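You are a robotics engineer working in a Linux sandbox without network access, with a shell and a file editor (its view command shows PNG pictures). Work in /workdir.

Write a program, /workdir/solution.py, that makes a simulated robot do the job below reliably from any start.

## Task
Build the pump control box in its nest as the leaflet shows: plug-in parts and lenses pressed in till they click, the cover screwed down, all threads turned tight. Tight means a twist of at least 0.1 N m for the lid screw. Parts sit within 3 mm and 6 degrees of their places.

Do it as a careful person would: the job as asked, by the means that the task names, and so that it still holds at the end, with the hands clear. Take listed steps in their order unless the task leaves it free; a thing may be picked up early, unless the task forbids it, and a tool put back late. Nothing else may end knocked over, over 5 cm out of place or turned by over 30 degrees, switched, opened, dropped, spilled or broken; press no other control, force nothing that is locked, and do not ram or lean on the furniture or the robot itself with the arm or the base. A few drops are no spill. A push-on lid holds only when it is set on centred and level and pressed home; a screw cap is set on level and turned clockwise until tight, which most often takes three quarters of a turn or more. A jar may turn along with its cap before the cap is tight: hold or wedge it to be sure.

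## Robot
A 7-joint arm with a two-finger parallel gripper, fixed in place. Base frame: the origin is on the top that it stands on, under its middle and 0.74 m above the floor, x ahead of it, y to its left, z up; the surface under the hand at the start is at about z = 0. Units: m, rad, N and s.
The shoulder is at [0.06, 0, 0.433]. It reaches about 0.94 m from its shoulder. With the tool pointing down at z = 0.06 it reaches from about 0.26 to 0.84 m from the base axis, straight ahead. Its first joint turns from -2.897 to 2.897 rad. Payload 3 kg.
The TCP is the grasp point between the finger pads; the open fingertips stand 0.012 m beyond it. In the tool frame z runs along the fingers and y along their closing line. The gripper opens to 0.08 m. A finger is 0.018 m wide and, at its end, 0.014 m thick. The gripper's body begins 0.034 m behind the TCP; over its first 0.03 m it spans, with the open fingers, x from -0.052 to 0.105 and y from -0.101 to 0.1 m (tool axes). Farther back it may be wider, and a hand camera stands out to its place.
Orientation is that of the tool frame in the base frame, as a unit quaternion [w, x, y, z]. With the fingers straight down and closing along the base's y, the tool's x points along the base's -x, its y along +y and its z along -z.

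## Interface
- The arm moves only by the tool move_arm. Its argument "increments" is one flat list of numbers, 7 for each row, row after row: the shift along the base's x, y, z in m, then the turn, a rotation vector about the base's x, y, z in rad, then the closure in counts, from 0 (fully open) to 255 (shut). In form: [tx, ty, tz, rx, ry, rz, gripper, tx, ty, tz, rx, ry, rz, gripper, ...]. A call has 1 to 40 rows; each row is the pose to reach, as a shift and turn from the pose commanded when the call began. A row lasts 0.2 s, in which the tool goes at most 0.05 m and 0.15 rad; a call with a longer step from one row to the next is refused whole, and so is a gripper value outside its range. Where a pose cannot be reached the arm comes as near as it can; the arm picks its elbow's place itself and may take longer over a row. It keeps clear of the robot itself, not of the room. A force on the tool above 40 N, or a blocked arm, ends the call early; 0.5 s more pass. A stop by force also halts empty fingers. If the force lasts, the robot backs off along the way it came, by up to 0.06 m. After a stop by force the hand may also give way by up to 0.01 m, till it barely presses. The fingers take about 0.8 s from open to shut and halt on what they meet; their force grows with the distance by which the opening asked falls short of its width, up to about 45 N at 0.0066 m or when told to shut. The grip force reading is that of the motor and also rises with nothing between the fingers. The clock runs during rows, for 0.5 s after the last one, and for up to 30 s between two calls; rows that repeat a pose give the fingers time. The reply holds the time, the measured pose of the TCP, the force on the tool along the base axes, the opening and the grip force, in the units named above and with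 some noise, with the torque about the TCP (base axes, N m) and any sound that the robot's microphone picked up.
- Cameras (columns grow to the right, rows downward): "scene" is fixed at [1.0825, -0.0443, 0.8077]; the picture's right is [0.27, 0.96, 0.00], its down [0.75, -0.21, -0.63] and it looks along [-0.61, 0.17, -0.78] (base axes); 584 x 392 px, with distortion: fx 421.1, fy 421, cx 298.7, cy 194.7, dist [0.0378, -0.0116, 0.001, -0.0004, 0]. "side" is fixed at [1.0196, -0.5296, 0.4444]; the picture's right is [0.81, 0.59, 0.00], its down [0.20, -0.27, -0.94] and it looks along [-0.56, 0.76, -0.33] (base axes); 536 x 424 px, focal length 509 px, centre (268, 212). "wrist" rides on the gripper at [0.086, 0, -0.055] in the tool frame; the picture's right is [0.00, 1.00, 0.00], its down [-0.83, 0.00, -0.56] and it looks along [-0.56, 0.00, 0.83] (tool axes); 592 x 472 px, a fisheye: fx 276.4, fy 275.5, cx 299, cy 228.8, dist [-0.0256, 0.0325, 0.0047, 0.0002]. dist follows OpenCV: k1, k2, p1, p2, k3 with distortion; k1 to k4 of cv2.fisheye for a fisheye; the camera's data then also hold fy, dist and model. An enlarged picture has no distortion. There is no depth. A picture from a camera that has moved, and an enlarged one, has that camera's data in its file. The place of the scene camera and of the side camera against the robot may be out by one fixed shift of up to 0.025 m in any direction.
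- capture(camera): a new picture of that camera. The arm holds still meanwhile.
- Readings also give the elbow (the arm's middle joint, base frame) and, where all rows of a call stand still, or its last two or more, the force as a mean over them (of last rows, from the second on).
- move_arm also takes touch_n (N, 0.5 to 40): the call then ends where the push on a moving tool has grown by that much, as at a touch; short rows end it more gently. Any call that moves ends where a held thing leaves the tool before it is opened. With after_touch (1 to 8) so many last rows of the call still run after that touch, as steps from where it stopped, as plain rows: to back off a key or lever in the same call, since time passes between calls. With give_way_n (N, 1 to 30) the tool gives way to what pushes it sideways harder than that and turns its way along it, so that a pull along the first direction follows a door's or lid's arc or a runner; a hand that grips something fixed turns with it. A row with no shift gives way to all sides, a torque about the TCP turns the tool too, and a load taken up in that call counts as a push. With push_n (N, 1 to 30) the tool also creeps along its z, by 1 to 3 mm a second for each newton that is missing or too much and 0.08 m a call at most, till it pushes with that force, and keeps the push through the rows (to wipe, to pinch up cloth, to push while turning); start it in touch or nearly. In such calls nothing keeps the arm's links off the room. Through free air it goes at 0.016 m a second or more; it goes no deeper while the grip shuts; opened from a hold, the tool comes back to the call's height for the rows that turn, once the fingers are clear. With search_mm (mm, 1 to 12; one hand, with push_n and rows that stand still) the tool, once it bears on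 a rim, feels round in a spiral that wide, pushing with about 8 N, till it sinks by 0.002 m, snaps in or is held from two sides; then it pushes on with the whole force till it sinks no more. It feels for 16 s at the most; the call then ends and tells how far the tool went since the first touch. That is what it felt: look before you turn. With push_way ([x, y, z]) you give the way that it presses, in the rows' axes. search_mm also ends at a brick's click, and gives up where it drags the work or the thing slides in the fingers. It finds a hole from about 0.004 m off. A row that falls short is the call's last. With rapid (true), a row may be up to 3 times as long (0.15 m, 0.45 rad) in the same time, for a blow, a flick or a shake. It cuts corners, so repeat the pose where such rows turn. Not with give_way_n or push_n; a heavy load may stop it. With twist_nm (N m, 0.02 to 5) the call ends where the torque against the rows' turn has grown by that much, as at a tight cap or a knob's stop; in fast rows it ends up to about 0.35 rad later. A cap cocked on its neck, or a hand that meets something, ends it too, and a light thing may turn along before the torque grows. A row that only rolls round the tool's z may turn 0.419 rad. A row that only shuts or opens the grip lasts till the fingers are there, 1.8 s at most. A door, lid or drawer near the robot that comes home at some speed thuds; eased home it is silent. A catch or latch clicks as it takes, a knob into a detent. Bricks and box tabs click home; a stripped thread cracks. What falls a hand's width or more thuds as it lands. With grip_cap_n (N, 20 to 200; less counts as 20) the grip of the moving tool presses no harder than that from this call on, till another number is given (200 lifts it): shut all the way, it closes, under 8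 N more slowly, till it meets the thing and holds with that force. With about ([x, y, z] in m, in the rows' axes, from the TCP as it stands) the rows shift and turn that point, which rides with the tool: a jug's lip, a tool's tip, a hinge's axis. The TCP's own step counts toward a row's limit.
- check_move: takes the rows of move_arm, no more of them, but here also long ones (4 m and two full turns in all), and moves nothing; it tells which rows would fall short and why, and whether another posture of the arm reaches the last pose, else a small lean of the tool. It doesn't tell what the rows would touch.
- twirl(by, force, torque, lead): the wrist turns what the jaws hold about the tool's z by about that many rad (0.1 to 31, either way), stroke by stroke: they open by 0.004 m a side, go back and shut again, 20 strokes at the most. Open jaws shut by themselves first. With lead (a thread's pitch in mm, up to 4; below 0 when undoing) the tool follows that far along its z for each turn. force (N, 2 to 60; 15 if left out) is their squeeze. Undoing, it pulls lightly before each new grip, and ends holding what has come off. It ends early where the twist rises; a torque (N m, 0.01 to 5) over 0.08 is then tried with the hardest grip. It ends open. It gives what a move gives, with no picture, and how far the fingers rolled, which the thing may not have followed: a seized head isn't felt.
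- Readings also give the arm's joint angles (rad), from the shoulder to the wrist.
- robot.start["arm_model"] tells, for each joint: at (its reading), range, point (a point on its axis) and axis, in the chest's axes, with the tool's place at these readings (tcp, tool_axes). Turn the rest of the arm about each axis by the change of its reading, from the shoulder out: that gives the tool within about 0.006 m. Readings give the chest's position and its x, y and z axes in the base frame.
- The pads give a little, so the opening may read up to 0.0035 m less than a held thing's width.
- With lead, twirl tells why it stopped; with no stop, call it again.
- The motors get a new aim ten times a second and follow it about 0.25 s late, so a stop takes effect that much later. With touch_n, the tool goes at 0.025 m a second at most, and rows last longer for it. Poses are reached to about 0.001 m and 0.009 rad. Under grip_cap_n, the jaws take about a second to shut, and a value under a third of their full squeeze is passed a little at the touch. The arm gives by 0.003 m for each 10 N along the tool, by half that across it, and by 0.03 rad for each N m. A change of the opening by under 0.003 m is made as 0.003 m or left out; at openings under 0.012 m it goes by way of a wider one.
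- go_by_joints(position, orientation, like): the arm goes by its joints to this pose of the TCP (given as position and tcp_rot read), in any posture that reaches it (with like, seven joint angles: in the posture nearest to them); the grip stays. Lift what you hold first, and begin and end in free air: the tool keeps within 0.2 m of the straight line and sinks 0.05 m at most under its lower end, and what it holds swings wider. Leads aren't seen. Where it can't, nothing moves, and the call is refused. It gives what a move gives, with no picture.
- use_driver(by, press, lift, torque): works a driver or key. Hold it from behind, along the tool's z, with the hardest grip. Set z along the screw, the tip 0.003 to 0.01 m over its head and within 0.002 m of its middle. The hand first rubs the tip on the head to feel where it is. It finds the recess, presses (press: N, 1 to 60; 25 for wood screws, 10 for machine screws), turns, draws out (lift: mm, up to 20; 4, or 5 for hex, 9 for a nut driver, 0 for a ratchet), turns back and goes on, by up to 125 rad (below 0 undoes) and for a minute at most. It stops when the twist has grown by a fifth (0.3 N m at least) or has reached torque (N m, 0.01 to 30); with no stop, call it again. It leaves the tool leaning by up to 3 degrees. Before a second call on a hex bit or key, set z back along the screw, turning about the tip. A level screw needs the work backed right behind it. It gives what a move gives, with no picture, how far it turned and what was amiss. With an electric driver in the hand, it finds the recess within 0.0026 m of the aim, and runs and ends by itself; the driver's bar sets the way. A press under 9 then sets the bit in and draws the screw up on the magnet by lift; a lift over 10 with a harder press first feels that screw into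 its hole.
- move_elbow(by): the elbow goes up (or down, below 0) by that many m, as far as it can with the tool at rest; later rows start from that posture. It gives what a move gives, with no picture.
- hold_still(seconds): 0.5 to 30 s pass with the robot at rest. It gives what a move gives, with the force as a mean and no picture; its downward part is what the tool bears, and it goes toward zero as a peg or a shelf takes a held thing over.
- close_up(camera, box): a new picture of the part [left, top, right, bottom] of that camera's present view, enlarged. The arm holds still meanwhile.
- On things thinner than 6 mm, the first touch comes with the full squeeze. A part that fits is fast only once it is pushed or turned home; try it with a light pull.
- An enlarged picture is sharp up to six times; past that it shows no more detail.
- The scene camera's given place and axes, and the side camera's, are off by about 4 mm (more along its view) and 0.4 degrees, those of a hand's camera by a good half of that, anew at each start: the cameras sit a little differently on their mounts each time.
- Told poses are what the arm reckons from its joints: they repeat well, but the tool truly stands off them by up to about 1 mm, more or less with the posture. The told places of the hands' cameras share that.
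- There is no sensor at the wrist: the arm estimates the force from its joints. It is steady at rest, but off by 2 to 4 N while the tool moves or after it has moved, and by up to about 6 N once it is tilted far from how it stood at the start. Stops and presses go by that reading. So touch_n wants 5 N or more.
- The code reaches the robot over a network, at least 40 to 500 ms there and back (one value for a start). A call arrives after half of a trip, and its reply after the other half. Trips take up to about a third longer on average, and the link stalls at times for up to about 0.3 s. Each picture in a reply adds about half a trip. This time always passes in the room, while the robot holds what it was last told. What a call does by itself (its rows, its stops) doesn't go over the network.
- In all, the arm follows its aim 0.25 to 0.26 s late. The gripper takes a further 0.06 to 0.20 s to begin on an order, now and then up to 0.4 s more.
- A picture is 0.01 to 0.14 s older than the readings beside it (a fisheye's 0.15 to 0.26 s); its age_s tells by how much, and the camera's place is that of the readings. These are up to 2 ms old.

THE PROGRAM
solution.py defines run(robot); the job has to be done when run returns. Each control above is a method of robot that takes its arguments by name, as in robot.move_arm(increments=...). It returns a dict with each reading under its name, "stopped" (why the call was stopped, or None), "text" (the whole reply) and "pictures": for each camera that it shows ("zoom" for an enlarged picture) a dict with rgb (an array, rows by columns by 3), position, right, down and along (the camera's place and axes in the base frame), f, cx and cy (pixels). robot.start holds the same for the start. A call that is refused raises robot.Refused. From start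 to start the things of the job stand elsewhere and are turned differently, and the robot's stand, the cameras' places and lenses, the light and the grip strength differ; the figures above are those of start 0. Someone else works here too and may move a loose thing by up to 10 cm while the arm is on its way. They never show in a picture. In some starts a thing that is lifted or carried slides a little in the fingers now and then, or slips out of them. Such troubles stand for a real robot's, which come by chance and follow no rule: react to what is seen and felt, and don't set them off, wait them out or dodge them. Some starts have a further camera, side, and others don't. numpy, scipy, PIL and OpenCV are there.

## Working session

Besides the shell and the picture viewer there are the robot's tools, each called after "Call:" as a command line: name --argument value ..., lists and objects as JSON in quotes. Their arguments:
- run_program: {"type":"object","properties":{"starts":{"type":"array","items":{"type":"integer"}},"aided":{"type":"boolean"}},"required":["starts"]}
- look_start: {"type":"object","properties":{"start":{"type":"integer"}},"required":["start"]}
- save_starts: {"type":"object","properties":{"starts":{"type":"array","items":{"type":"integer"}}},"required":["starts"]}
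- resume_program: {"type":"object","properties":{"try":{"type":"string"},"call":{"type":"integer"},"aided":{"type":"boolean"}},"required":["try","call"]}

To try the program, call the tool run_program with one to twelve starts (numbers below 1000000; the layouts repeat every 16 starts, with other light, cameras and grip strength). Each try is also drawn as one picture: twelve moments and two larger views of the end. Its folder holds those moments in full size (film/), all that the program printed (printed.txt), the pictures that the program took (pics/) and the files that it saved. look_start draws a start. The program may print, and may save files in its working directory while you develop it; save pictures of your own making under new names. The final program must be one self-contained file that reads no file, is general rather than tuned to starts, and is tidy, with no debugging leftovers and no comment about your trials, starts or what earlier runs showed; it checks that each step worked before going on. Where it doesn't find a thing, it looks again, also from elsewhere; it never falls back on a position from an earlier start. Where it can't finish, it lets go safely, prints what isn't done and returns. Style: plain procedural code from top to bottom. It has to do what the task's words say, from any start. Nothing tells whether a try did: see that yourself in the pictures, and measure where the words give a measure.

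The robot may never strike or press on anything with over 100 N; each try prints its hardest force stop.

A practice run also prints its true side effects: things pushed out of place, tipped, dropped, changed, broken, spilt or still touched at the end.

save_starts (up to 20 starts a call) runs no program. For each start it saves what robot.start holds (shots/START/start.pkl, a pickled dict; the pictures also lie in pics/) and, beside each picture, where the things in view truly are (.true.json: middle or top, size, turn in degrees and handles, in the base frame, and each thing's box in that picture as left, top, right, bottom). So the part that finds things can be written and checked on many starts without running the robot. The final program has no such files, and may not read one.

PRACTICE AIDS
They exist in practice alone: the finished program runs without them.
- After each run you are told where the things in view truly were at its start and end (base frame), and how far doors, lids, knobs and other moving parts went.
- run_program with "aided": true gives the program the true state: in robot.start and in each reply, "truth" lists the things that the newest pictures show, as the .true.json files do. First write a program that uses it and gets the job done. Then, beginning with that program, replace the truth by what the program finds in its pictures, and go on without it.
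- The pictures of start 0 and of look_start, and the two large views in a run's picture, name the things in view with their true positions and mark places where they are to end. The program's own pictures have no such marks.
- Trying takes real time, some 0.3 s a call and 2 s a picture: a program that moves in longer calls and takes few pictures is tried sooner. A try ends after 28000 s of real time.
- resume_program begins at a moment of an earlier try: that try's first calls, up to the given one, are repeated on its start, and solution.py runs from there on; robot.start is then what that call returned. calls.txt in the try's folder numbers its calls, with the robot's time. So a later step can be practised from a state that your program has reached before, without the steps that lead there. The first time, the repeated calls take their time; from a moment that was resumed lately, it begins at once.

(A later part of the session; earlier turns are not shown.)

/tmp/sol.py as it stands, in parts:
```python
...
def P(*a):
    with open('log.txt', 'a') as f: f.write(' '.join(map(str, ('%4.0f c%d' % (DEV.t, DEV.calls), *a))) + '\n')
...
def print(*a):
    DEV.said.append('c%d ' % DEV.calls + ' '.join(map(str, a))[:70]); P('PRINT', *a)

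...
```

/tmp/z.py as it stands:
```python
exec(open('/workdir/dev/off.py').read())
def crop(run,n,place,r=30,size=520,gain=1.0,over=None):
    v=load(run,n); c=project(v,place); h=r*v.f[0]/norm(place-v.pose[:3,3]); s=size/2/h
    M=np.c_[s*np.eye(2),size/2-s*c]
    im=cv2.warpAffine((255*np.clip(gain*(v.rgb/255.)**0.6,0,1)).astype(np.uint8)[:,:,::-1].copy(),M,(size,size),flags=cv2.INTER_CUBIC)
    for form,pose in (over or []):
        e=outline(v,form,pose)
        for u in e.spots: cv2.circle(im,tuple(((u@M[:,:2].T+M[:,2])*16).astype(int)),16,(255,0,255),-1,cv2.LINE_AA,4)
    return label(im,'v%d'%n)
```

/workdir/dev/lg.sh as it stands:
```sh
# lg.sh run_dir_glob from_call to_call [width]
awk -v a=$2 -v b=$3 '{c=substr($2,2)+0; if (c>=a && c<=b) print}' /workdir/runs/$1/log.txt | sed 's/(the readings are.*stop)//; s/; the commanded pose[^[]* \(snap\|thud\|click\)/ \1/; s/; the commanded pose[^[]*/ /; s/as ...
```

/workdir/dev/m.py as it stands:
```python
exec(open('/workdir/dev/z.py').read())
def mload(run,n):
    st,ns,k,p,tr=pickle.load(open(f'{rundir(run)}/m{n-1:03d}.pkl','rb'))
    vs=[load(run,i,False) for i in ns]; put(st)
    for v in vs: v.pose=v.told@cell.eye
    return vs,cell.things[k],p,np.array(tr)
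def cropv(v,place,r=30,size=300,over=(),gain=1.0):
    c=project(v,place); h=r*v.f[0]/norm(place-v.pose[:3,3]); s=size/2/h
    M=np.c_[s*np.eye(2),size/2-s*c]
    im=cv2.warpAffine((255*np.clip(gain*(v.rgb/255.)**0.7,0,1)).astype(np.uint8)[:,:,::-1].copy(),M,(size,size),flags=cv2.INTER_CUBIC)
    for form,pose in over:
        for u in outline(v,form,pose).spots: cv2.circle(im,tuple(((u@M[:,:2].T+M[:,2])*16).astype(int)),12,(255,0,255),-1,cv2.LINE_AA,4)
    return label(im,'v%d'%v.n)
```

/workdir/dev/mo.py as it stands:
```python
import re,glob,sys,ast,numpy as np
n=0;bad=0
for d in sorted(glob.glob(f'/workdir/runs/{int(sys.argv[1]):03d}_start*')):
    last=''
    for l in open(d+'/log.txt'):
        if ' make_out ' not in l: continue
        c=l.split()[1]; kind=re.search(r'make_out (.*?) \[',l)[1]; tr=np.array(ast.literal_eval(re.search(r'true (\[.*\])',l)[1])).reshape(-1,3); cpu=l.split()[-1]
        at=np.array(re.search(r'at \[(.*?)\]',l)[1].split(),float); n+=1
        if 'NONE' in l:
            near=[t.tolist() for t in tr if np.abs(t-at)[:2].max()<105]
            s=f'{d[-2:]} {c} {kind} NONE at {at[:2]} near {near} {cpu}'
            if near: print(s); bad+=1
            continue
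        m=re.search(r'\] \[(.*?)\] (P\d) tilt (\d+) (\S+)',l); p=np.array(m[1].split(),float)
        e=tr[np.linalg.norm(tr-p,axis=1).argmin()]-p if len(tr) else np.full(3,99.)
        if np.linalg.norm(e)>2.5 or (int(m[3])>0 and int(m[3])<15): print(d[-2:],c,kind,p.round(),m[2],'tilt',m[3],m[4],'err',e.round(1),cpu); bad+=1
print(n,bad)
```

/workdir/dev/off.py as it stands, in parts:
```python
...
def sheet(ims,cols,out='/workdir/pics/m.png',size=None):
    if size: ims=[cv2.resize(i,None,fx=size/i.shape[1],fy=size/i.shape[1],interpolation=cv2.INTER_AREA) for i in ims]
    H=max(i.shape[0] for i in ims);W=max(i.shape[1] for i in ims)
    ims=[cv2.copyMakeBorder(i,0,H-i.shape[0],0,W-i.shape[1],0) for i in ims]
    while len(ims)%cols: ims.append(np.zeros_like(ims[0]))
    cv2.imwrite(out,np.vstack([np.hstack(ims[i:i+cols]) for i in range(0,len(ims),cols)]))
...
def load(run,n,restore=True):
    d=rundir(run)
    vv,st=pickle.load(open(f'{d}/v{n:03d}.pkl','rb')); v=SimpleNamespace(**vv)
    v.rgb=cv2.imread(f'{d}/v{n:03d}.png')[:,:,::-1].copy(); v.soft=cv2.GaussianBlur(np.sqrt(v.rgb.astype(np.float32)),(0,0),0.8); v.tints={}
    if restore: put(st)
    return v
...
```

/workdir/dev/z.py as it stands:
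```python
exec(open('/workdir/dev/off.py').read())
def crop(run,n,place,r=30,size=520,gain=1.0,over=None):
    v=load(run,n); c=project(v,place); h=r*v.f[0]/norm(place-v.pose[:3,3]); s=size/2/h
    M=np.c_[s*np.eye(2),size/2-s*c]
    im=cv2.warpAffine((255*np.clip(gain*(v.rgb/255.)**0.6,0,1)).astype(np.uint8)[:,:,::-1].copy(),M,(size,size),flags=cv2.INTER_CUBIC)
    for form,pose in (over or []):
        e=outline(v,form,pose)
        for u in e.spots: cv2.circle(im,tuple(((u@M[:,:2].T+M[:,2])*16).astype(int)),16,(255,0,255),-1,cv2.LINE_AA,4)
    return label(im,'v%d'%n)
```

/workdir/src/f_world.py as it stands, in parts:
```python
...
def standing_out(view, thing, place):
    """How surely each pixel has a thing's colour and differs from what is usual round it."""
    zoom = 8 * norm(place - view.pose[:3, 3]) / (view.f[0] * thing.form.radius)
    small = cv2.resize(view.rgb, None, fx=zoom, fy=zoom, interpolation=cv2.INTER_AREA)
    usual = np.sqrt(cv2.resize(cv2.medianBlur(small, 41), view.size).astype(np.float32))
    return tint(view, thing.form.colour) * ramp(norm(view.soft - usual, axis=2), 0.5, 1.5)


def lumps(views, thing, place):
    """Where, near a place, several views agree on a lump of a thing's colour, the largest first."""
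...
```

View /workdir/pics/m.png

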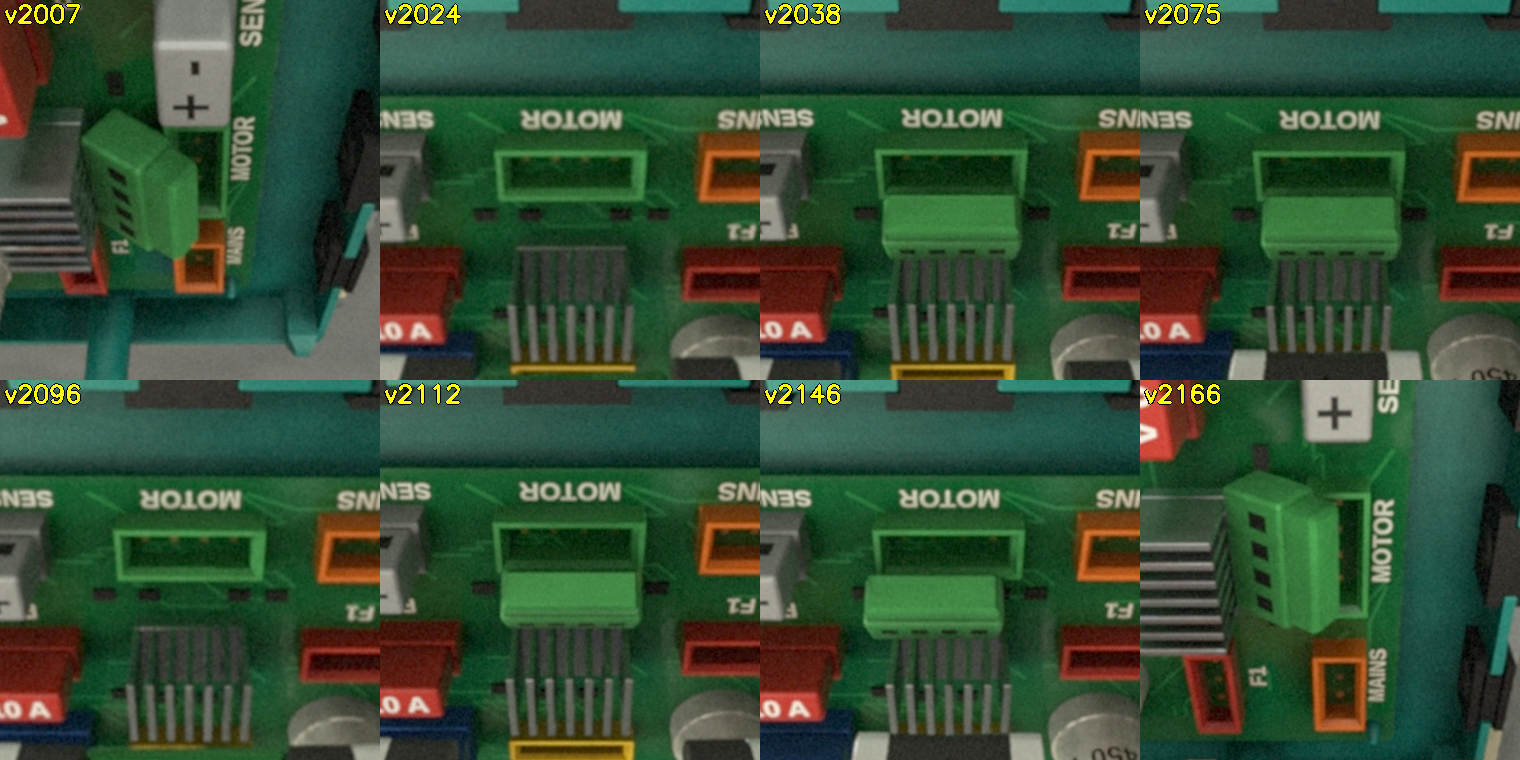

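```bash
cd /workdir; sh dev/lg.sh 039_start52 1890 1962 170 | head -50; python3 - <<'E'
import re,glob,collections,numpy as np
D=collections.defaultdict(list)
for f in glob.glob('/workdir/runs/03[6-9]_start*/log.txt'):
    kind=None
    for l in open(f):
        m=re.search(r'==== (.*) real',l)
        if m: kind=m[1]
        m=re.search(r'see_in_seat v\d+ (\S+) \[(.*?)\]',l)
        if m: D[kind].append((float(m[1]),float(m[2].split()[2])))
for k,v in D.items():
    v=np.array(v); print(k,len(v),np.percentile(v[:,0],[0,5,25,50,100]).round(2), np.percentile(v[:,1],[0,5,50,95,100]).round(1))
E
grep -h "LIMIT\|passed its limit" runs/03[0-8]_start*/log.txt | sed 's/.*limit//' | cut -c1-20 | sort | uniq -c | sort -k3 -n | tail
```

```text
c1890 press 6 [495.8 234.4 54. ] F [-0.5 0.4 5.1] 
c1892 >> None snap [495.9 234.3 49.7] gap 11.3 [-1.2 1.9 14.5]
c1892 bear 32 2 [495.9 234.3 49.7] F [-1.2 1.9 14.5]
c1894 feel_in proud -0.1 
c1896 ==== motor plug real 9236
c1896 grip motor plug at [572.7 69.7 0. 172.1] yaw -8 pitch 0 side 0 w 12 d 10 open 24 P0>0 
c1899 grip motor plug at [572.7 69.7 0. 172.1] yaw -8 pitch 0 side 0 w 12 d 10 open 24 P0>0 
c1903 take gap 11.3 
c1904 DROP motor plug seat [450. 235. 89.]
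c1910 check_grip v1909 kept 0.27 slid 0.37 [0. 0. 0.] [0. 0. 0.]
c1910 fit line_up board v1909 0.82/0.67 [-0. -0.1 0. 0. 0. 0.2]
c1912 >> row 4: LIMIT at 47 N [450.3 235.1 57. ] gap 0.0 [-2.2 2.6 -0.3]
c1912 press 6 [450.3 235.1 57. ] F [-2.2 2.6 -0.3] 
c1916 see_in_seat v1915 0.61 [-0.3 0.3 1.4 -0.1 -0. 0.2] 
c1921 press 6 [450.1 234.9 56.8] F [-2.2 1.6 6. ] 
c1922 >> row 4: LIMIT at 47 N [450.3 234.4 57. ] gap 0.0 [-2.1 1.8 0.6]
c1922 bear 32 1 [450.3 234.4 57. ] F [-2.1 1.8 0.6]
c1926 tips -2.5 
c1932 press 6 [449.9 234.7 56.7] F [-4.5 1.4 5.7] 
c1933 >> row 6: LIMIT at 43 N [450.6 234. 57.1] gap 0.0 [-1.2 0.8 0. ]
c1933 bear 32 1 [450.6 234. 57.1] F [-1.2 0.8 0. ]
c1935 tips -2.4 
c1940 press 6 [449.2 234.6 56.4] F [-2.4 1.6 0.6] 
c1942 tips -3.1 
c1944 see_in_seat v1943 0.63 [-0.1 0.1 2.8 -0.1 -0. 0.2] 
c1944 PRINT motor plug: it is not home
c1946 grip motor plug at [ 449.7 234.6 25.3 -179.8] yaw 0 pitch -0 side 0 w 12 d 14 open 20 P0>0 
c1949 grip motor plug at [ 449.7 234.6 25.3 -179.8] yaw 0 pitch -0 side 0 w 12 d 14 open 20 P0>0 
c1951 >> row 19: TOUCH [450.1 234.8 54.1] gap 20.0 [-0.4 3.8 1.8]
c1951 PRINT motor plug: row 19: TOUCH 
c1952 grip motor plug at [ 449.7 234.6 25.3 -179.8] yaw -180 pitch 0 side -0 w 12 d 14 open 20 P0>0 
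c1957 grip motor plug at [ 449.7 234.6 25.3 -179.8] yaw -180 pitch 0 side -0 w 12 d 14 open 20 P0>0 
c1959 >> row 20: TOUCH [449.4 235.4 54.4] gap 20.0 [-0.6 1.5 1.1]
c1959 PRINT motor plug: row 20: TOUCH 
c1960 grip motor plug at [ 449.7 234.6 25.3 -179.8] yaw -180 pitch -10 side -0 w 12 d 10 open 20 P0>0 
grommet 63 [0.51 0.54 0.75 0.78 0.86] [-1.1 -0.8 -0.1  8.5 13.8]
board 17 [0.74 0.79 0.8  0.82 0.85] [-0.6 -0.6 -0.3  0.2  0.4]
capacitor 3 [0.88 0.88 0.89 0.9  0.91] [0.9 1.1 2.7 2.8 2.8]
cover 10 [0.76 0.76 0.8  0.82 0.86] [1.2 1.3 1.6 1.8 1.8]
screw 14 [0.64 0.65 0.69 0.72 0.84] [-1.7 -1.5 -0.8  0.2  0.2]
relay 3 [0.64 0.64 0.66 0.69 0.8 ] [-0.1  0.2  2.9  3.2  3.2]
motor plug 9 [0.61 0.61 0.63 0.64 0.94] [-0.6 -0.4  1.4  2.6  2.8]
fuse 2 [0.51 0.52 0.56 0.61 0.71] [-0.7  0.4 10.5 20.5 21.6]
red lens 1 [0.6 0.6 0.6 0.6 0.6] [1. 1. 1. 1. 1.]
sensor plug 2 [0.6  0.6  0.6  0.61 0.62] [1.3 1.5 3.6 5.6 5.8]
mains plug 1 [0.65 0.65 0.65 0.65 0.65] [-0.9 -0.9 -0.9 -0.9 -0.9]
module 1 [0.68 0.68 0.68 0.68 0.68] [4.1 4.1 4.1 4.1 4.1]
     14  at 40 N (the readin
      4  at 47 N (the readin
      2  at 50 N (the readin
      2  at 68 N (the readin
```

```bash
cd /workdir; for f in runs/03[0-9]_start*/log.txt; do grep "passed its limit" $f | while read l; do c=$(echo "$l" | awk '{print $2}'); n=$(echo "$l" | sed 's/.*limit at \([0-9]*\) N.*/\1/'); who=$(grep "^$c " $(dirname $f)/trace.txt | cut -d' ' -f3); k=$(awk -v c=${c#c} '/====/{if (substr($2,2)+0<=c) k=$4" "$5} END{print k}' $f); echo "$(basename $(dirname $f)) $c $n $who $k $(echo "$l" | sed 's/.*\(\[[^]]*\] gap [0-9.]*\).*/\1/')"; done; done | cut -c1-130
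```

```text
032_start8 c131 40  red lens [251.6 218.9  54.3] gap 15.9
033_start17 c494 40  screw real [445.1 -68.6  86.8] gap 19.2
033_start17 c494 40  screw real 876 c494 PRINT screw: stopped in row 5: the force on the tool passed its limit at 40 N (the readin
038_start38 c338 47 travel/move fuse real [440.5 258.3  83.4] gap 9.2
038_start38 c338 47 travel/move fuse real 613 c338 PRINT fuse: stopped in row 5: the force on the tool passed its limit at 47 N (t
038_start40 c81 40 let_go/set_fingers grommet real [ 420.2 -150.6   31.9] gap 18.9
038_start41 c388 40 shove_out/move cover real [ -8.8 251.1  73.5] gap 40.3
038_start41 c388 40 shove_out/move cover real 689 c388 PRINT cover: stopped in row 10: the force on the tool passed its limit at 4
038_start41 c392 40 shove_out/move cover real [-11.1 268.6  63.2] gap 40.3
038_start41 c392 40 shove_out/move cover real 697 c392 PRINT cover: stopped in row 7: the force on the tool passed its limit at 40
038_start41 c395 47 shove_out/move cover real [-12.6 283.1  72.2] gap 40.3
038_start41 c395 47 shove_out/move cover real 704 c395 PRINT cover: stopped in row 11: the force on the tool passed its limit at 4
038_start41 c398 68 shove_out/move cover real [-13.  284.3  72.2] gap 40.3
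038_start41 c398 68 shove_out/move cover real 710 c398 PRINT cover: stopped in row 11: the force on the tool passed its limit at 6
038_start41 c401 40 shove_out/move cover real [-12.7 283.5  72.2] gap 40.3
038_start41 c401 40 shove_out/move cover real 717 c401 PRINT cover: stopped in row 10: the force on the tool passed its limit at 4
038_start41 c404 40 shove_out/move cover real [-12.9 284.8  72.3] gap 40.3
038_start41 c404 40 shove_out/move cover real 723 c404 PRINT cover: stopped in row 11: the force on the tool passed its limit at 4
038_start41 c407 50 shove_out/move cover real [-12.6 282.9  72.4] gap 40.3
038_start41 c407 50 shove_out/move cover real 729 c407 PRINT cover: stopped in row 11: the force on the tool passed its limit at 5
038_start41 c419 40 shove_out/move cover real [-13.1 284.7  72.4] gap 40.3
038_start41 c419 40 shove_out/move cover real 755 c419 PRINT cover: stopped in row 11: the force on the tool passed its limit at 4
039_start50 c78 40 settle/move grommet real [405.3 190.4  62.8] gap 0.0
039_start50 c78 40 settle/move grommet real 163 c78 PRINT grommet: stopped in row 4: the force on the tool passed its limit at 40 
039_start50 c109 60 settle/move grommet real [405.2 191.1  62.6] gap 0.0
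039_start50 c109 60 settle/move grommet real 210 c109 PRINT grommet: stopped in row 2: the force on the tool passed its limit at 6
039_start50 c137 56 settle/move grommet real [405.7 190.9  62.8] gap 0.0
039_start50 c137 56 settle/move grommet real 256 c137 PRINT grommet: stopped in row 2: the force on the tool passed its limit at 5
039_start50 c162 49 settle/move grommet real [405.6 191.7  63. ] gap 0.3
039_start50 c162 49 settle/move grommet real 298 c162 PRINT grommet: stopped in row 2: the force on the tool passed its limit at 4
039_start50 c194 40 settle/move grommet real [404.6 190.2  63. ] gap 0.0
039_start50 c194 40 settle/move grommet real 353 c194 PRINT grommet: stopped in row 5: the force on the tool passed its limit at 4
039_start51 c150 45 settle/move grommet real [451.6 189.8  61.7] gap 0.0
039_start51 c404 50 settle/move relay real [499.3 306.4  78.4] gap 0.3
039_start51 c544 49 take/set_fingers fuse real [348.7 294.5  56.6] gap 5.9
039_start51 c593 40 take/set_fingers fuse real [364.6 298.5  48. ] gap 0.0
039_start52 c1742 40 drag_free/press sensor plug [586.9 251.5  26.8] gap 0.0
039_start52 c1912 47 feel_in/press motor plug [450.3 235.1  57. ] gap 0.0
039_start52 c1922 47 bear/bear motor plug [450.3 234.4  57. ] gap 0.0
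039_start52 c1933 43 bear/bear motor plug [450.6 234.   57.1] gap 0.0
039_start52 c2045 96 press_with_fingertips/press motor plug [450.7 235.6  56.9] gap 0.0
039_start52 c2072 40 press_with_fingertips/press motor plug [449.4 235.3  57.2] gap 0.0
039_start52 c2120 120 bear/bear motor plug [450.5 236.3  57.1] gap 0.0
039_start52 c2137 206 bear/bear motor plug [453.9 236.6  58.6] gap 0.0
039_start52 c2209 40 take/move motor plug [444.7 245.5  57. ] gap 24.0
039_start52 c2209 40 take/move motor plug 6481 c2209 PRINT motor plug: stopped in row 19: the force on the tool passed its limit a
039_start53 c129 40 feel_in/press grommet real [412.  183.1  44.2] gap 10.5
039_start54 c232 47 settle/move board real [451.2 274.1  68.3] gap 0.0grep: runs/032_start8/trace.txt: No such file or directory
grep: runs/033_start17/trace.txt: No such file or directory
grep: runs/033_start17/trace.txt: No such file or directory
```

```bash
cd /workdir; sh dev/lg.sh 039_start50 40 230 150 | head -70; echo; sh dev/lg.sh 039_start54 195 260 150; echo;  sh dev/lg.sh 039_start51 110 175 150
```

```text
c41 scan v40 grommet[ 255 173 0 -170]; grommet[191 127 0 168]; grommet[402 136 0 145] (3.0s)
c56 fit calibrate base v7 0.84/0.94 [-0.1 -0.2 0. 0. 0. 0. ]
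c56 fit calibrate base v7 0.64/0.94 [0.1 0.2 0. 0. 0. 0. ]
c56 calibrate 7 base [450.8 265.1 0. 0. ] eye [0.7 0.1 2.7] [0.35, 0.28, 0.13] mounts [ 85.7 -0.8 -55.3 84.7 0.2 -55.2 86.2 0.6 -55.5] 
c56 JOB A
c56 ==== grommet real 191
c56 grip grommet at [401.9 135.6 0. 145.3] yaw -35 pitch 0 side 0 w 11 d 12 open 23 P0>0 
c59 grip grommet at [402.6 135.2 0. 145.3] yaw -35 pitch 0 side 0 w 11 d 12 open 23 P0>0 
c63 take gap 10.4 
c64 DROP grommet seat [406. 191. 78.]
c70 check_grip v69 kept 0.35 slid 0.32 [0. 0. 0.] [0. 0. 0.]
c70 fit line_up base v69 0.73/0.38 [0.3 0.3 0. 0. 0. 0.2]
c72 press 6 [405.8 190.5 62.4] F [ 0.8 -1.3 6. ] 
c76 see_in_seat v75 0.51 [ 0.2 0. 7.9 -0.1 0. -0.2] 
c78 >> row 4: LIMIT at 40 N [405.3 190.4 62.8] gap 0.0 [ 0.1 -2.6 2.8]
c78 PRINT grommet: row 4: LIMIT at 40 N 
c80 grip grommet at [ 405.1 190.7 22. -179.9] yaw 0 pitch -0 side 0 w 11 d 12 open 23 P0>0 
c83 grip grommet at [405.3 190.3 22. -0.8] yaw -1 pitch 0 side -0 w 11 d 12 open 23 P0>0 
c87 take gap 11.1 
c90 check_grip v89 kept 0.51 slid 0.52 [-0.5 -0. 0. ] [0. 0. 0.]
c90 fit line_up base v89 0.81/0.39 [-0.2 -0.4 0. 0. 0. -0.1]
c100 press 6 [405.1 190.5 39.5] F [ 1.7 -0.7 7.3] 
c101 bear 14 1 [405.1 190.6 39.5] F [ 1.4 -3.7 13.4]
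c102 feel_in proud 7.7 
c106 see_in_seat v105 0.54 [-0.2 -0.1 8.4 0. -0. -0.1] 
c109 >> row 2: LIMIT at 60 N [405.2 191.1 62.6] gap 0.0 [ 2.4 -0.7 2.3]
c109 PRINT grommet: row 2: LIMIT at 60 N 
c111 grip grommet at [405. 190.3 22.5 0.1] yaw 0 pitch -0 side 0 w 11 d 12 open 23 P0>0 
c114 grip grommet at [404.8 190.5 22.5 -0.7] yaw -1 pitch -0 side 0 w 11 d 12 open 23 P0>0 
c118 take gap 11.1 
c121 check_grip v120 kept 0.52 slid 0.59 [-0.2 -0. -0. ] [-0. 0. 0.]
c121 fit line_up base v120 0.78/0.39 [ 0. 0.6 0. 0. 0. -0.2]
c127 press 6 [404.7 191.5 40.3] F [-0.8 -2. 5. ] 
c128 bear 14 1 [404.7 191.5 40.3] F [-1.3 -2.4 13.2]
c130 feel_in proud 8.3 
c134 see_in_seat v133 0.52 [-0.2 0. 9. 0. -0. -0.1] 
c137 >> row 2: LIMIT at 56 N [405.7 190.9 62.8] gap 0.0 [ 2.5 -0.5 7.2]
c137 PRINT grommet: row 2: LIMIT at 56 N 
c139 grip grommet at [404.7 191.1 23.1 -0.1] yaw -0 pitch -0 side 0 w 11 d 12 open 23 P0>0 
c142 grip grommet at [404. 191.1 23.1 -0.5] yaw -1 pitch -0 side 0 w 11 d 12 open 23 P0>0 
c146 take gap 11.1 
c149 check_grip v148 kept 0.66 slid 0.60 [-2.5 -0. -0. ] [-0. 0. 0.]
c149 fit line_up base v148 0.83/0.40 [ 0.1 -0. 0. 0. 0. -0. ]
c153 press 6 [403.6 191. 40.8] F [ 0.2 -1.5 5.4] 
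c154 bear 14 1 [404.3 191.3 40.6] F [ 2.5 -3.5 12.1]
c155 feel_in proud 9.5 
c159 see_in_seat v158 0.56 [-0.2 0.2 8.5 0.1 0. -0.1] 
c162 >> row 2: LIMIT at 49 N [405.6 191.7 63. ] gap 0.3 [ 1.4 -1.9 2.8]
c162 PRINT grommet: row 2: LIMIT at 49 N 
c164 grip grommet at [404.8 191.2 22.6 -0.2] yaw -0 pitch -0 side 0 w 11 d 12 open 23 P0>0 
c167 grip grommet at [404.4 191.1 22.6 -0.7] yaw -1 pitch 0 side 0 w 11 d 12 open 23 P0>0 
c171 take gap 11.1 
c174 check_grip v173 kept 0.51 slid 0.52 [ 0.2 -0. -0. ] [-0. 0. -0.]
c174 fit line_up base v173 0.82/0.40 [-0.3 -0.4 0. 0. 0. -0.2]
c178 press 6 [404.5 191.1 40. ] F [-0.5 -1.3 8.6] 
c180 bear 14 2 [404.5 191.2 40. ] F [-1.9 -1.8 14.3]
c181 feel_in proud 8.1 
c192 see_in_seat v191 0.51 [ 0.3 0. 9.7 0.2 0. -0.1] 
c194 >> row 5: LIMIT at 40 N [404.6 190.2 63. ] gap 0.0 [-0.4 -1.9 4.1]
c194 PRINT grommet: row 5: LIMIT at 40 N 
c196 grip grommet at [404.7 190.9 23.7 -0.3] yaw 180 pitch -0 side -0 w 11 d 12 open 23 P0>0 
c202 scan v201 (6.1s)
c209 scan v208 (12.5s)
c212 make_out grommet [201, 205, 208, 211] at [405. 191. 0.] [404.6 190.9 35.7] P0 tilt 44 0.76/1.00 true [[404.0, 191.0, 35.0], [255.0, 172.0, 9.0], 
c212 grip grommet at [410.8 190.9 29.2 179.4] yaw 180 pitch 0 side -0 w 11 d 12 open 23 askew True final False short 0 P0>0 
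c216 take gap 10.5 (35.7s)
c220 >> row 7: TOUCH [447.8 65.3 20.7] gap 10.5 [ 1.1 -2.3 2.4]
c226 scan v225 grommet[440 71 0 146] (2.2s)

c196 check_grip v195 kept 0.75 slid 0.75 [-0.4 0.4 0. ] [ 0. -0. 0.]
c196 fit line_up base v195 0.85/0.37 [ 0.3 -0.5 0. 0. 0. 0.1]
c204 press 6 [497.3 190.9 49.9] F [-0.1 0.6 6.4] 
c205 >> row 9: it sank and bears again, or is held from two sides [496.9 190.6 32.2] gap 10.2 [-0.2 0.9 0.5]
c205 press 9 [496.9 190.6 32.2] F [-0.2 0.9 0.5] 
c207 bear 14 2 [497.2 190.6 32. ] F [-1.1 0.2 12.7]
c209 feel_in proud 0.0 
c213 see_in_seat v212 0.81 [ 0.1 0.6 -0.5 -0. -0. -0. ] 
c213 ==== board real 712
c213 grip board at [208.4 277.9 0. 7.8] yaw -172 pitch 0 side 0 w 20 d 14 open 32 P0>0 
c217 grip board at [208.8 277.7 0. 7.6] yaw -172 pitch 0 side 0 w 20 d 14 open 32 P0>0 
c221 take gap 19.7 
c223 DROP board seat [453. 273. 109.]
c230 check_grip v229 kept 0.09 slid 0.13 [0. 0. 0.] [0. 0. 0.]
c230 fit line_up base v229 0.23/0.29 [ 0.1 -0.6 0. 0. 0. 0.1]
c232 >> row 2: LIMIT at 47 N [451.2 274.1 68.3] gap 0.0 [ 0.8 -0.1 -0.1]
c249 PRINT board: it is not in its seat

c111 make_out grommet [99, 103, 107, 110] at [440. 69. 0.] [439.7 68.8 9. ] P0 tilt 0 0.73/1.00 true [[440.0, 70.0, 9.0], [262.0, 87.0, 9.0], [222.0, 
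c111 grip grommet at [439.7 68.8 0. 145.3] yaw -35 pitch 0 side -0 w 11 d 12 open 23 P0>0 
c114 grip grommet at [439.7 68.8 0. 145.3] yaw -35 pitch 0 side -0 w 11 d 12 open 23 P0>0 
c118 take gap 10.5 
c121 check_grip v120 kept 0.73 slid 0.74 [ 0.2 -0.4 0. ] [ 0. 0. -0.]
c121 fit line_up base v120 0.73/0.39 [-0. -0.2 0. 0. 0. 0. ]
c127 press 6 [403.7 190.4 32. ] F [-0.8 0.2 5.3] 
c128 bear 14 1 [403.7 190.4 32. ] F [ 0.7 -0.1 13.2]
c129 feel_in proud 0.1 
c133 see_in_seat v132 0.79 [-0.2 0.1 -0.3 -0.1 -0. -0.1] 
c133 ==== grommet real 599
c133 grip grommet at [261.6 86.7 0. 150.2] yaw -30 pitch 10 side 0 w 11 d 12 open 23 P0>0 
c136 grip grommet at [261.6 86.7 0. 150.2] yaw -30 pitch 10 side 0 w 11 d 12 open 23 P0>0 
c140 take gap 10.5 
c142 DROP grommet seat [452. 191. 78.]
c148 check_grip v147 kept 0.23 slid 0.22 [0. 0. 0.] [0. 0. 0.]
c148 fit line_up base v147 0.76/0.29 [-0. -0.2 0. 0. 0. -0. ]
c150 >> row 2: LIMIT at 45 N [451.6 189.8 61.7] gap 0.0 [-0.7 -0.1 5.2]
c162 see_in_seat v161 0.61 [-0.2 -0.7 13.8 0.3 0.1 -0.1] 
c170 press 6 [450.1 189.8 44.1] F [-1.6 0.8 5.2] 
c172 bear 14 2 [450.1 189.8 44.1] F [-0.5 0.8 12.1]
c175 tips 0.2 
c175 ==== grommet real 640
c175 grip grommet at [222. 137.6 0. 167.7] yaw 168 pitch -10 side 0 w 11 d 12 open 23 P0>0 
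```

```bash
cd /workdir; python3 dev/mo.py 39 | grep -v "tilt [1-9] \|tilt 1[0-4] " | cut -c1-150; python3 - <<'E'
import re,glob,collections,numpy as np
D=collections.defaultdict(list)
for f in glob.glob('/workdir/runs/03[6-9]_start*/log.txt'):
    kind=None
    for l in open(f):
        m=re.search(r'==== (.*) real',l)
        if m: kind=m[1]
        m=re.search(r'press_with_fingertips (\S+)',l)
        if m: D[kind].append(float(m[1]))
for k,v in D.items(): print(k,len(v),np.percentile(v,[0,5,25,50,75,100]).round(1))
E
```

```text
49 c136 screw NONE at [446. -70.] near [[465.0, -72.0, 78.0]] (14s)
49 c150 screw NONE at [ 506. -131.] near [[465.0, -72.0, 78.0]] (13s)
49 c163 screw NONE at [379.  -4.] near [[465.0, -72.0, 78.0]] (14s)
49 c232 screw NONE at [ 506. -131.] near [[465.0, -72.0, 78.0]] (12s)
50 c871 board NONE at [452. 445.] near [[357.0, 381.0, 35.0]] (8s)
51 c83 grommet [366. 167.   9.] P0 tilt 0 0.74/0.95 err [-35.3 -47.2   0. ] (40s)
51 c201 grommet NONE at [421. 176.] near [[404.0, 190.0, 23.0], [450.0, 190.0, 23.0]] (29s)
51 c213 grommet NONE at [450. 264.] near [[404.0, 190.0, 23.0], [450.0, 190.0, 23.0]] (33s)
52 c1615 fuse NONE at [804. 126.] near [[805.0, 124.0, 12.0]] (12s)
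52 c1629 fuse NONE at [809.  86.] near [[805.0, 124.0, 12.0]] (13s)
52 c1726 sensor plug NONE at [599. 232.] near [[588.0, 247.0, 6.0]] (52s)
53 c108 grommet [389. 117.   9.] P0 tilt 0 0.74/1.00 err [-22.7  21.4  -3. ] (11s)
53 c409 grommet [477. 223.  23.] P0 tilt 0 0.71/1.00 err [-25.9 -33.   54.7] (31s)
53 c485 board NONE at [270. 265.] near [[227.0, 343.0, 14.0]] (8s)
54 c184 grommet [427.  47.   9.] P0 tilt 0 0.74/1.00 err [12.9 22.9  0. ] (42s)
54 c687 fuse [617. 262.  12.] P2 tilt 0 0.68/1.00 err [-120.7    7.1   22. ] (63s)
57 c226 screw NONE at [365. 266.] near [[369.0, 259.0, 78.0]] (14s)
57 c240 screw NONE at [451. 265.] near [[369.0, 259.0, 78.0]] (12s)
57 c253 screw NONE at [271. 265.] near [[369.0, 259.0, 78.0]] (19s)
57 c473 green lens NONE at [441.  70.] near [[443.0, 67.0, 9.0]] (5s)
57 c486 green lens NONE at [450.  85.] near [[443.0, 67.0, 9.0]] (11s)
57 c489 green lens [443.  68.  12.] P2 tilt 35 0.62/0.69 err [ 0.  -1.  -2.5] (1s)
57 c620 red lens NONE at [521.  70.] near [[521.0, 75.0, 9.0]] (11s)
59 c155 screw NONE at [493. 277.] near [[511.0, 294.0, 78.0]] (13s)
59 c168 screw NONE at [450. 266.] near [[511.0, 294.0, 78.0]] (16s)
59 c242 screw NONE at [611. 277.] near [[511.0, 294.0, 78.0]] (15s)
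59 c269 screw NONE at [450. 266.] near [[511.0, 294.0, 78.0]] (13s)
59 c284 screw [630. 507.  30.] P2 tilt 33 0.60/0.81 err [-119.  -213.1   48.4] (14s)
59 c315 screw [629. 506.  35.] P2 tilt 38 0.67/1.00 err [-117.8 -211.7   42.9] (0s)
59 c343 screw [630. 505.  25.] P2 tilt 35 0.57/0.76 err [-119.4 -210.7   53.2] (15s)
59 c450 green lens NONE at [521.  72.] near [[520.0, 69.0, 9.0]] (5s)
59 c463 green lens NONE at [451.  86.] near [[520.0, 69.0, 9.0]] (9s)
59 c579 red lens [718. 412.   8.] P1 tilt 0 0.66/1.00 err [ 1.7 -2.3  0.5] (16s)
59 c606 red lens NONE at [521.  72.] near [[520.0, 72.0, 8.0]] (5s)
59 c619 red lens NONE at [451.  86.] near [[520.0, 72.0, 8.0]] (5s)
329 132
board 17 [-0.2 -0.   0.1  0.2  0.3  0.6]
capacitor 3 [0.3 0.3 0.5 0.7 0.7 0.7]
cover 10 [-0.2 -0.2  0.1  0.4  0.5  0.9]
screw 16 [-0.1 -0.   0.1  0.3  0.4  0.5]
relay 3 [-27.8 -25.  -13.6   0.6   0.9   1.2]
motor plug 12 [-16.6  -9.2  -2.8  -2.5  -2.4   0.6]
grommet 5 [-0.3 -0.3 -0.2 -0.2  0.2  0.2]
fuse 2 [-15.4 -14.6 -11.4  -7.4  -3.5   0.5]
red lens 1 [-0.4 -0.4 -0.4 -0.4 -0.4 -0.4]
sensor plug 2 [-16.3 -15.5 -12.1  -8.   -3.8   0.4]
mains plug 1 [-16.5 -16.5 -16.5 -16.5 -16.5 -16.5]
module 1 [-24. -24. -24. -24. -24. -24.]
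```

```bash
cd /workdir; cat > /tmp/a.py <<'E'
exec(open('/workdir/dev/m.py').read())
ims=[]
for run,n in (('39_49',137),('39_57',227),('39_59',156)):
    vs,t,p,tr=mload(run,n); tp=tr[norm(tr-p,axis=1).argmin()]; print(run,p,tr,[l.round() for l in lumps(vs,t,p)])
    for v in vs[:3]:
        ims.append(cropv(v,tp,70,250))
        w=SimpleNamespace(**vars(v)); w.rgb=(255*standing_out(v,t,p)[...,None]*np.ones(3)).astype(np.uint8); ims.append(cropv(w,tp,70,250))
sheet(ims,6)
E
python3 /tmp/a.py
```

```text
Traceback (most recent call last):
  File "/tmp/a.py", line 4, in <module>
    vs,t,p,tr=mload(run,n); tp=tr[norm(tr-p,axis=1).argmin()]; print(run,p,tr,[l.round() for l in lumps(vs,t,p)])
              ~~~~~^^^^^^^
  File "<string>", line 3, in mload
FileNotFoundError: [Errno 2] No such file or directory: '/workdir/runs/039_start49/m136.pkl'
```

View /workdir/pics/m.png

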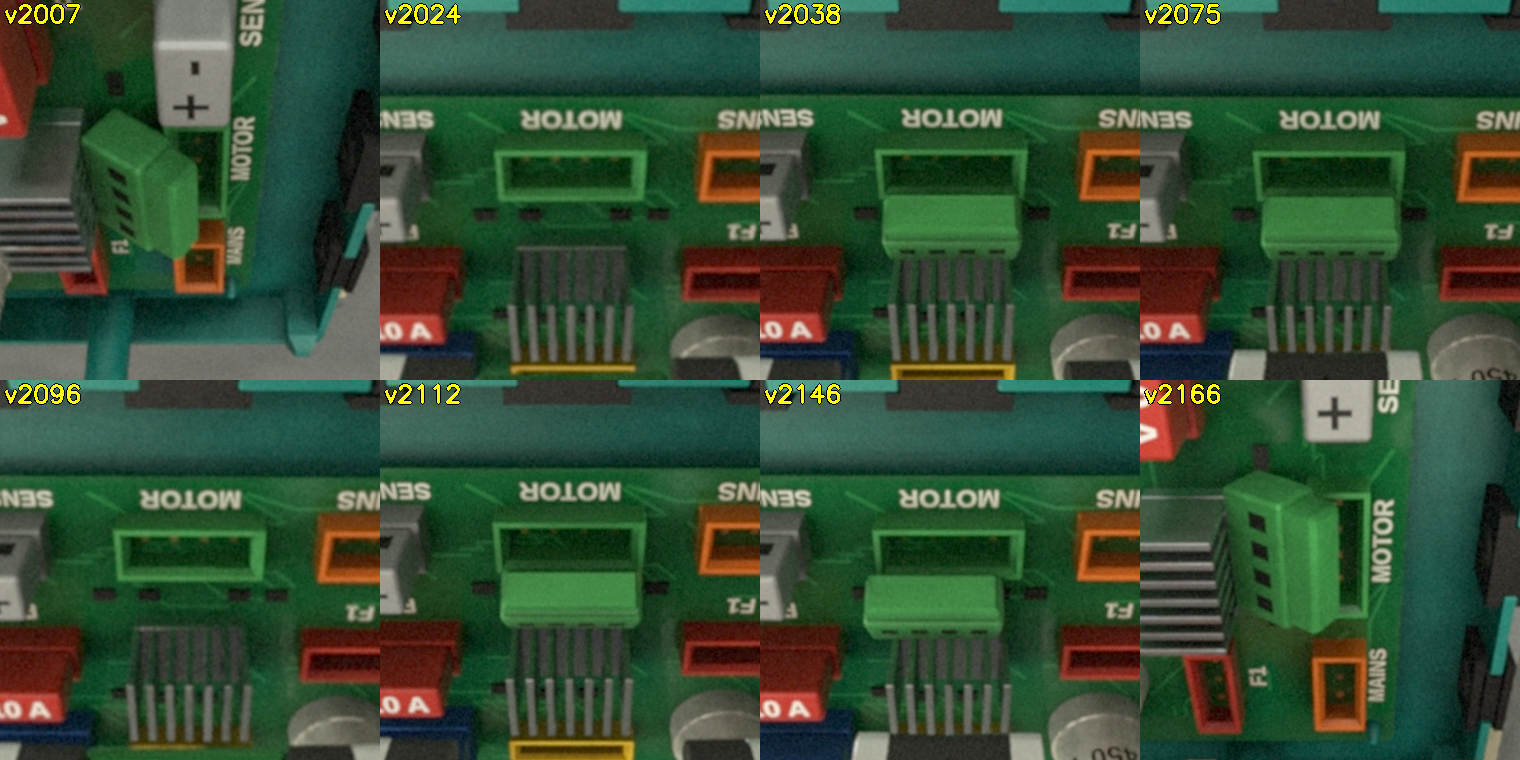

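```bash
cd /workdir; sed -i "s/137),('39_57',227),('39_59',156)/136),('39_57',226),('39_59',155)/" /tmp/a.py; python3 /tmp/a.py
```

```text
39_49 [445.88 -70.     0.  ] [[465. -72.  78.]] [array([458., -13.,  56.]), array([386., -82.,  35.]), array([464.,   4.,  37.])]
39_57 [365.16 266.08   0.  ] [[369. 259.  78.]] [array([380., 347.,  83.]), array([380., 353.,  62.]), array([274., 195.,  10.])]
39_59 [492.66 277.34   0.  ] [[511. 294.  78.]] [array([560., 280.,  74.]), array([561., 256.,  68.]), array([565., 275.,  52.])]
```

View /workdir/pics/m.png

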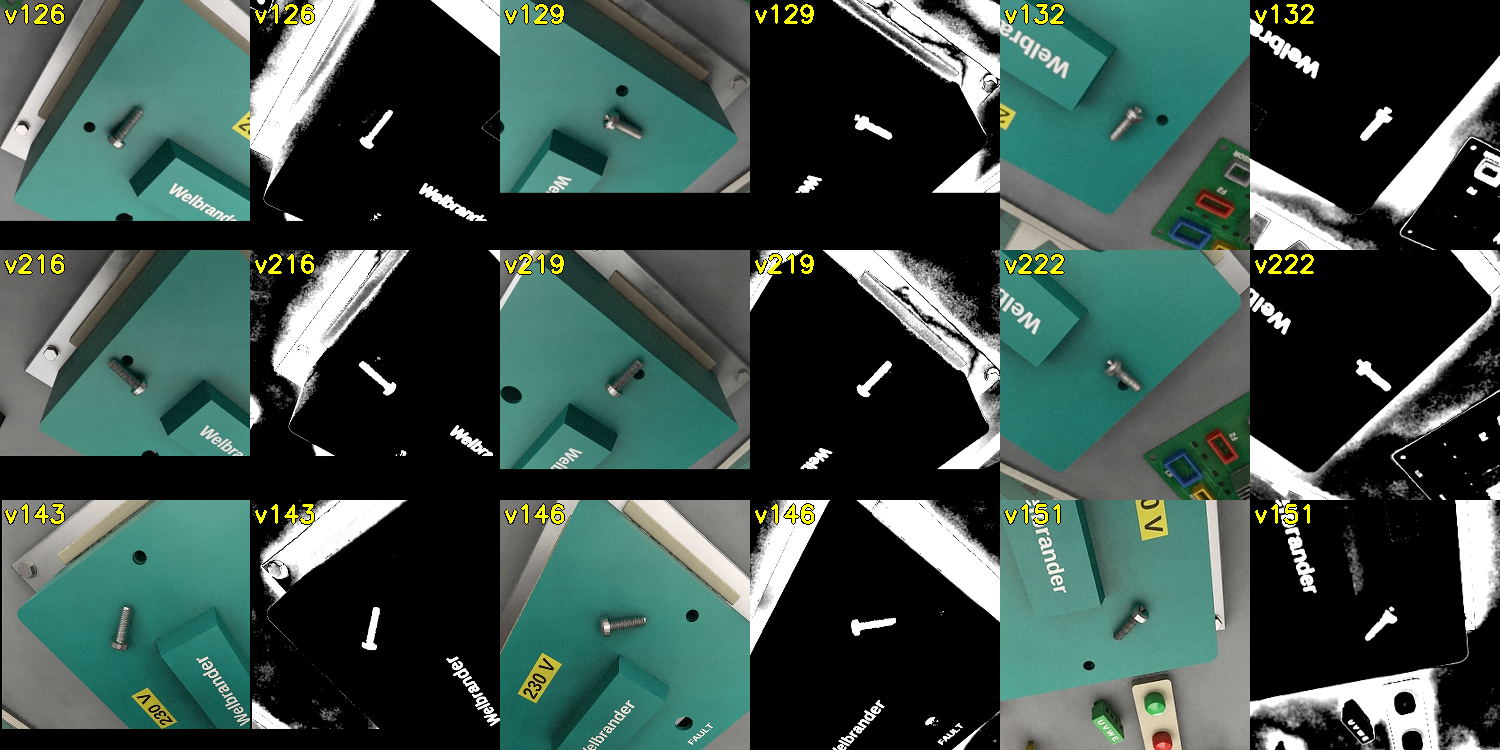

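```bash
cd /workdir; cat > dev/mset.py <<'E'
# builds dev/mset.pkl: (run, call, kind, true middle or None, logged text)
import re,glob,sys,ast,numpy as np,pickle
out=[]
for d in sorted(sum((glob.glob(f'/workdir/runs/{int(a):03d}_start*') for a in sys.argv[1:]),[])):
    run=d.split('/')[-1].replace('_start','_'); seen=[]
    for l in open(d+'/log.txt'):
        if ' make_out ' not in l: continue
        c=int(l.split()[1][1:]); kind=re.search(r'make_out (.*?) \[',l)[1]; tr=np.array(ast.literal_eval(re.search(r'true (\[.*\])',l)[1])).reshape(-1,3)
        at=np.array(re.search(r'at \[(.*?)\]',l)[1].split(),float)
        st=pickle.load(open(f'{d}/m{c-1:03d}.pkl','rb')); me=st[2]
        oth=[t['pose'][:3,3] for t in st[0]['things'] if t['kind']==kind and t['number']!=me and t['pose'] is not None]
        tr=[t for t in tr if all(np.linalg.norm((t-o)[:2])>12 for o in oth)]
        near=[t for t in tr if np.abs(t-at)[:2].max()<(100 if kind not in('board','cover') else 200)]
        t=near[0] if near else None
        if 'NONE' not in l:
            m=re.search(r'\] \[(.*?)\] (P\d) tilt (\d+) (\S+)/',l); p=np.array(m[1].split(),float)
            if (t is None or np.linalg.norm(t-p)>3) and float(m[4])>0.68: t=p
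        dup=t is not None and any(k==kind and np.linalg.norm(q-t)<3 and abs(c-cc)<150 and 'NONE' not in l for k,q,cc in seen)
        if t is not None: seen.append((kind,t,c))
        out.append(dict(run=run,call=c,kind=kind,true=t,dup=dup,text=l[l.index('at ['):l.index(' true')]))
pickle.dump(out,open('/workdir/dev/mset.pkl','wb')); print(len(out),sum(o['true'] is not None for o in out),sum(o['true'] is not None and not o['dup'] for o in out))
E
python3 dev/mset.py 39
cat > dev/lt.py <<'E'
exec(open('/workdir/dev/m.py').read())
import multiprocessing as mp,collections
cv2.setNumThreads(1)
S=[c for c in pickle.load(open('/workdir/dev/mset.pkl','rb')) if c['true'] is not None and not c['dup']]
if len(sys.argv)>1: S=[c for c in S if c['kind'] in sys.argv[1].split(',')]
def one(c):
    vs,t,p,_=mload(c['run'],c['call']); t0=time.process_time(); L=lumps(vs,t,p)
    d=[norm(l-c['true']) for l in L]; r=next((i for i,x in enumerate(d) if x<0.55*t.form.radius),-1)
    return r,(min(d) if d else 999),len(L),time.process_time()-t0
with mp.Pool(2) as P: R=P.map(one,S)
D=collections.defaultdict(list)
for c,r in zip(S,R): D[c['kind']].append(r)
for k,v in D.items(): print(k,len(v),dict(collections.Counter(x[0] for x in v)),'err %.1f n %.1f t %.1f'%(np.mean([x[1] for x in v if x[0]>=0] or [0]),np.mean([x[2] for x in v]),np.mean([x[3] for x in v])))
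print([(c['run'][-2:],c['call'],c['kind'],int(r[1])) for c,r in zip(S,R) if r[0]<0])
E
export OMP_NUM_THREADS=1 OPENBLAS_NUM_THREADS=1; time python3 dev/lt.py
```

```text
329 274 167
grommet 48 {0: 47, 1: 1} err 4.0 n 2.9 t 0.3
board 11 {0: 10, -1: 1} err 29.1 n 0.9 t 1.2
relay 6 {0: 6} err 2.7 n 2.3 t 0.2
capacitor 8 {0: 8} err 5.1 n 3.0 t 2.3
module 10 {0: 10} err 6.0 n 1.9 t 0.2
fuse 19 {0: 19} err 4.2 n 2.1 t 0.2
sensor plug 13 {0: 10, 1: 1, -1: 2} err 7.0 n 3.0 t 1.7
motor plug 9 {1: 1, 0: 8} err 5.9 n 2.4 t 0.6
mains plug 15 {0: 15} err 4.7 n 2.2 t 0.2
screw 10 {-1: 10} err 0.0 n 3.0 t 1.7
green lens 7 {0: 7} err 2.9 n 1.3 t 0.2
cover 5 {0: 5} err 18.9 n 1.4 t 5.3
red lens 6 {0: 6} err 2.7 n 1.2 t 0.1
[('49', 136, 'screw', 63), ('49', 150, 'screw', 82), ('49', 163, 'screw', 86), ('49', 232, 'screw', 88), ('52', 1759, 'sensor plug', 12), ('53', 485, 'board', 999), ('56', 688, 'sensor plug', 9), ('57', 226, 'screw', 89), ('57', 240, 'screw', 114), ('57', 253, 'screw', 74), ('59', 155, 'screw', 50), ('59', 168, 'screw', 101), ('59', 269, 'screw', 90)]
real	1m12.898s
user	2m12.989s
sys	0m5.301s
```

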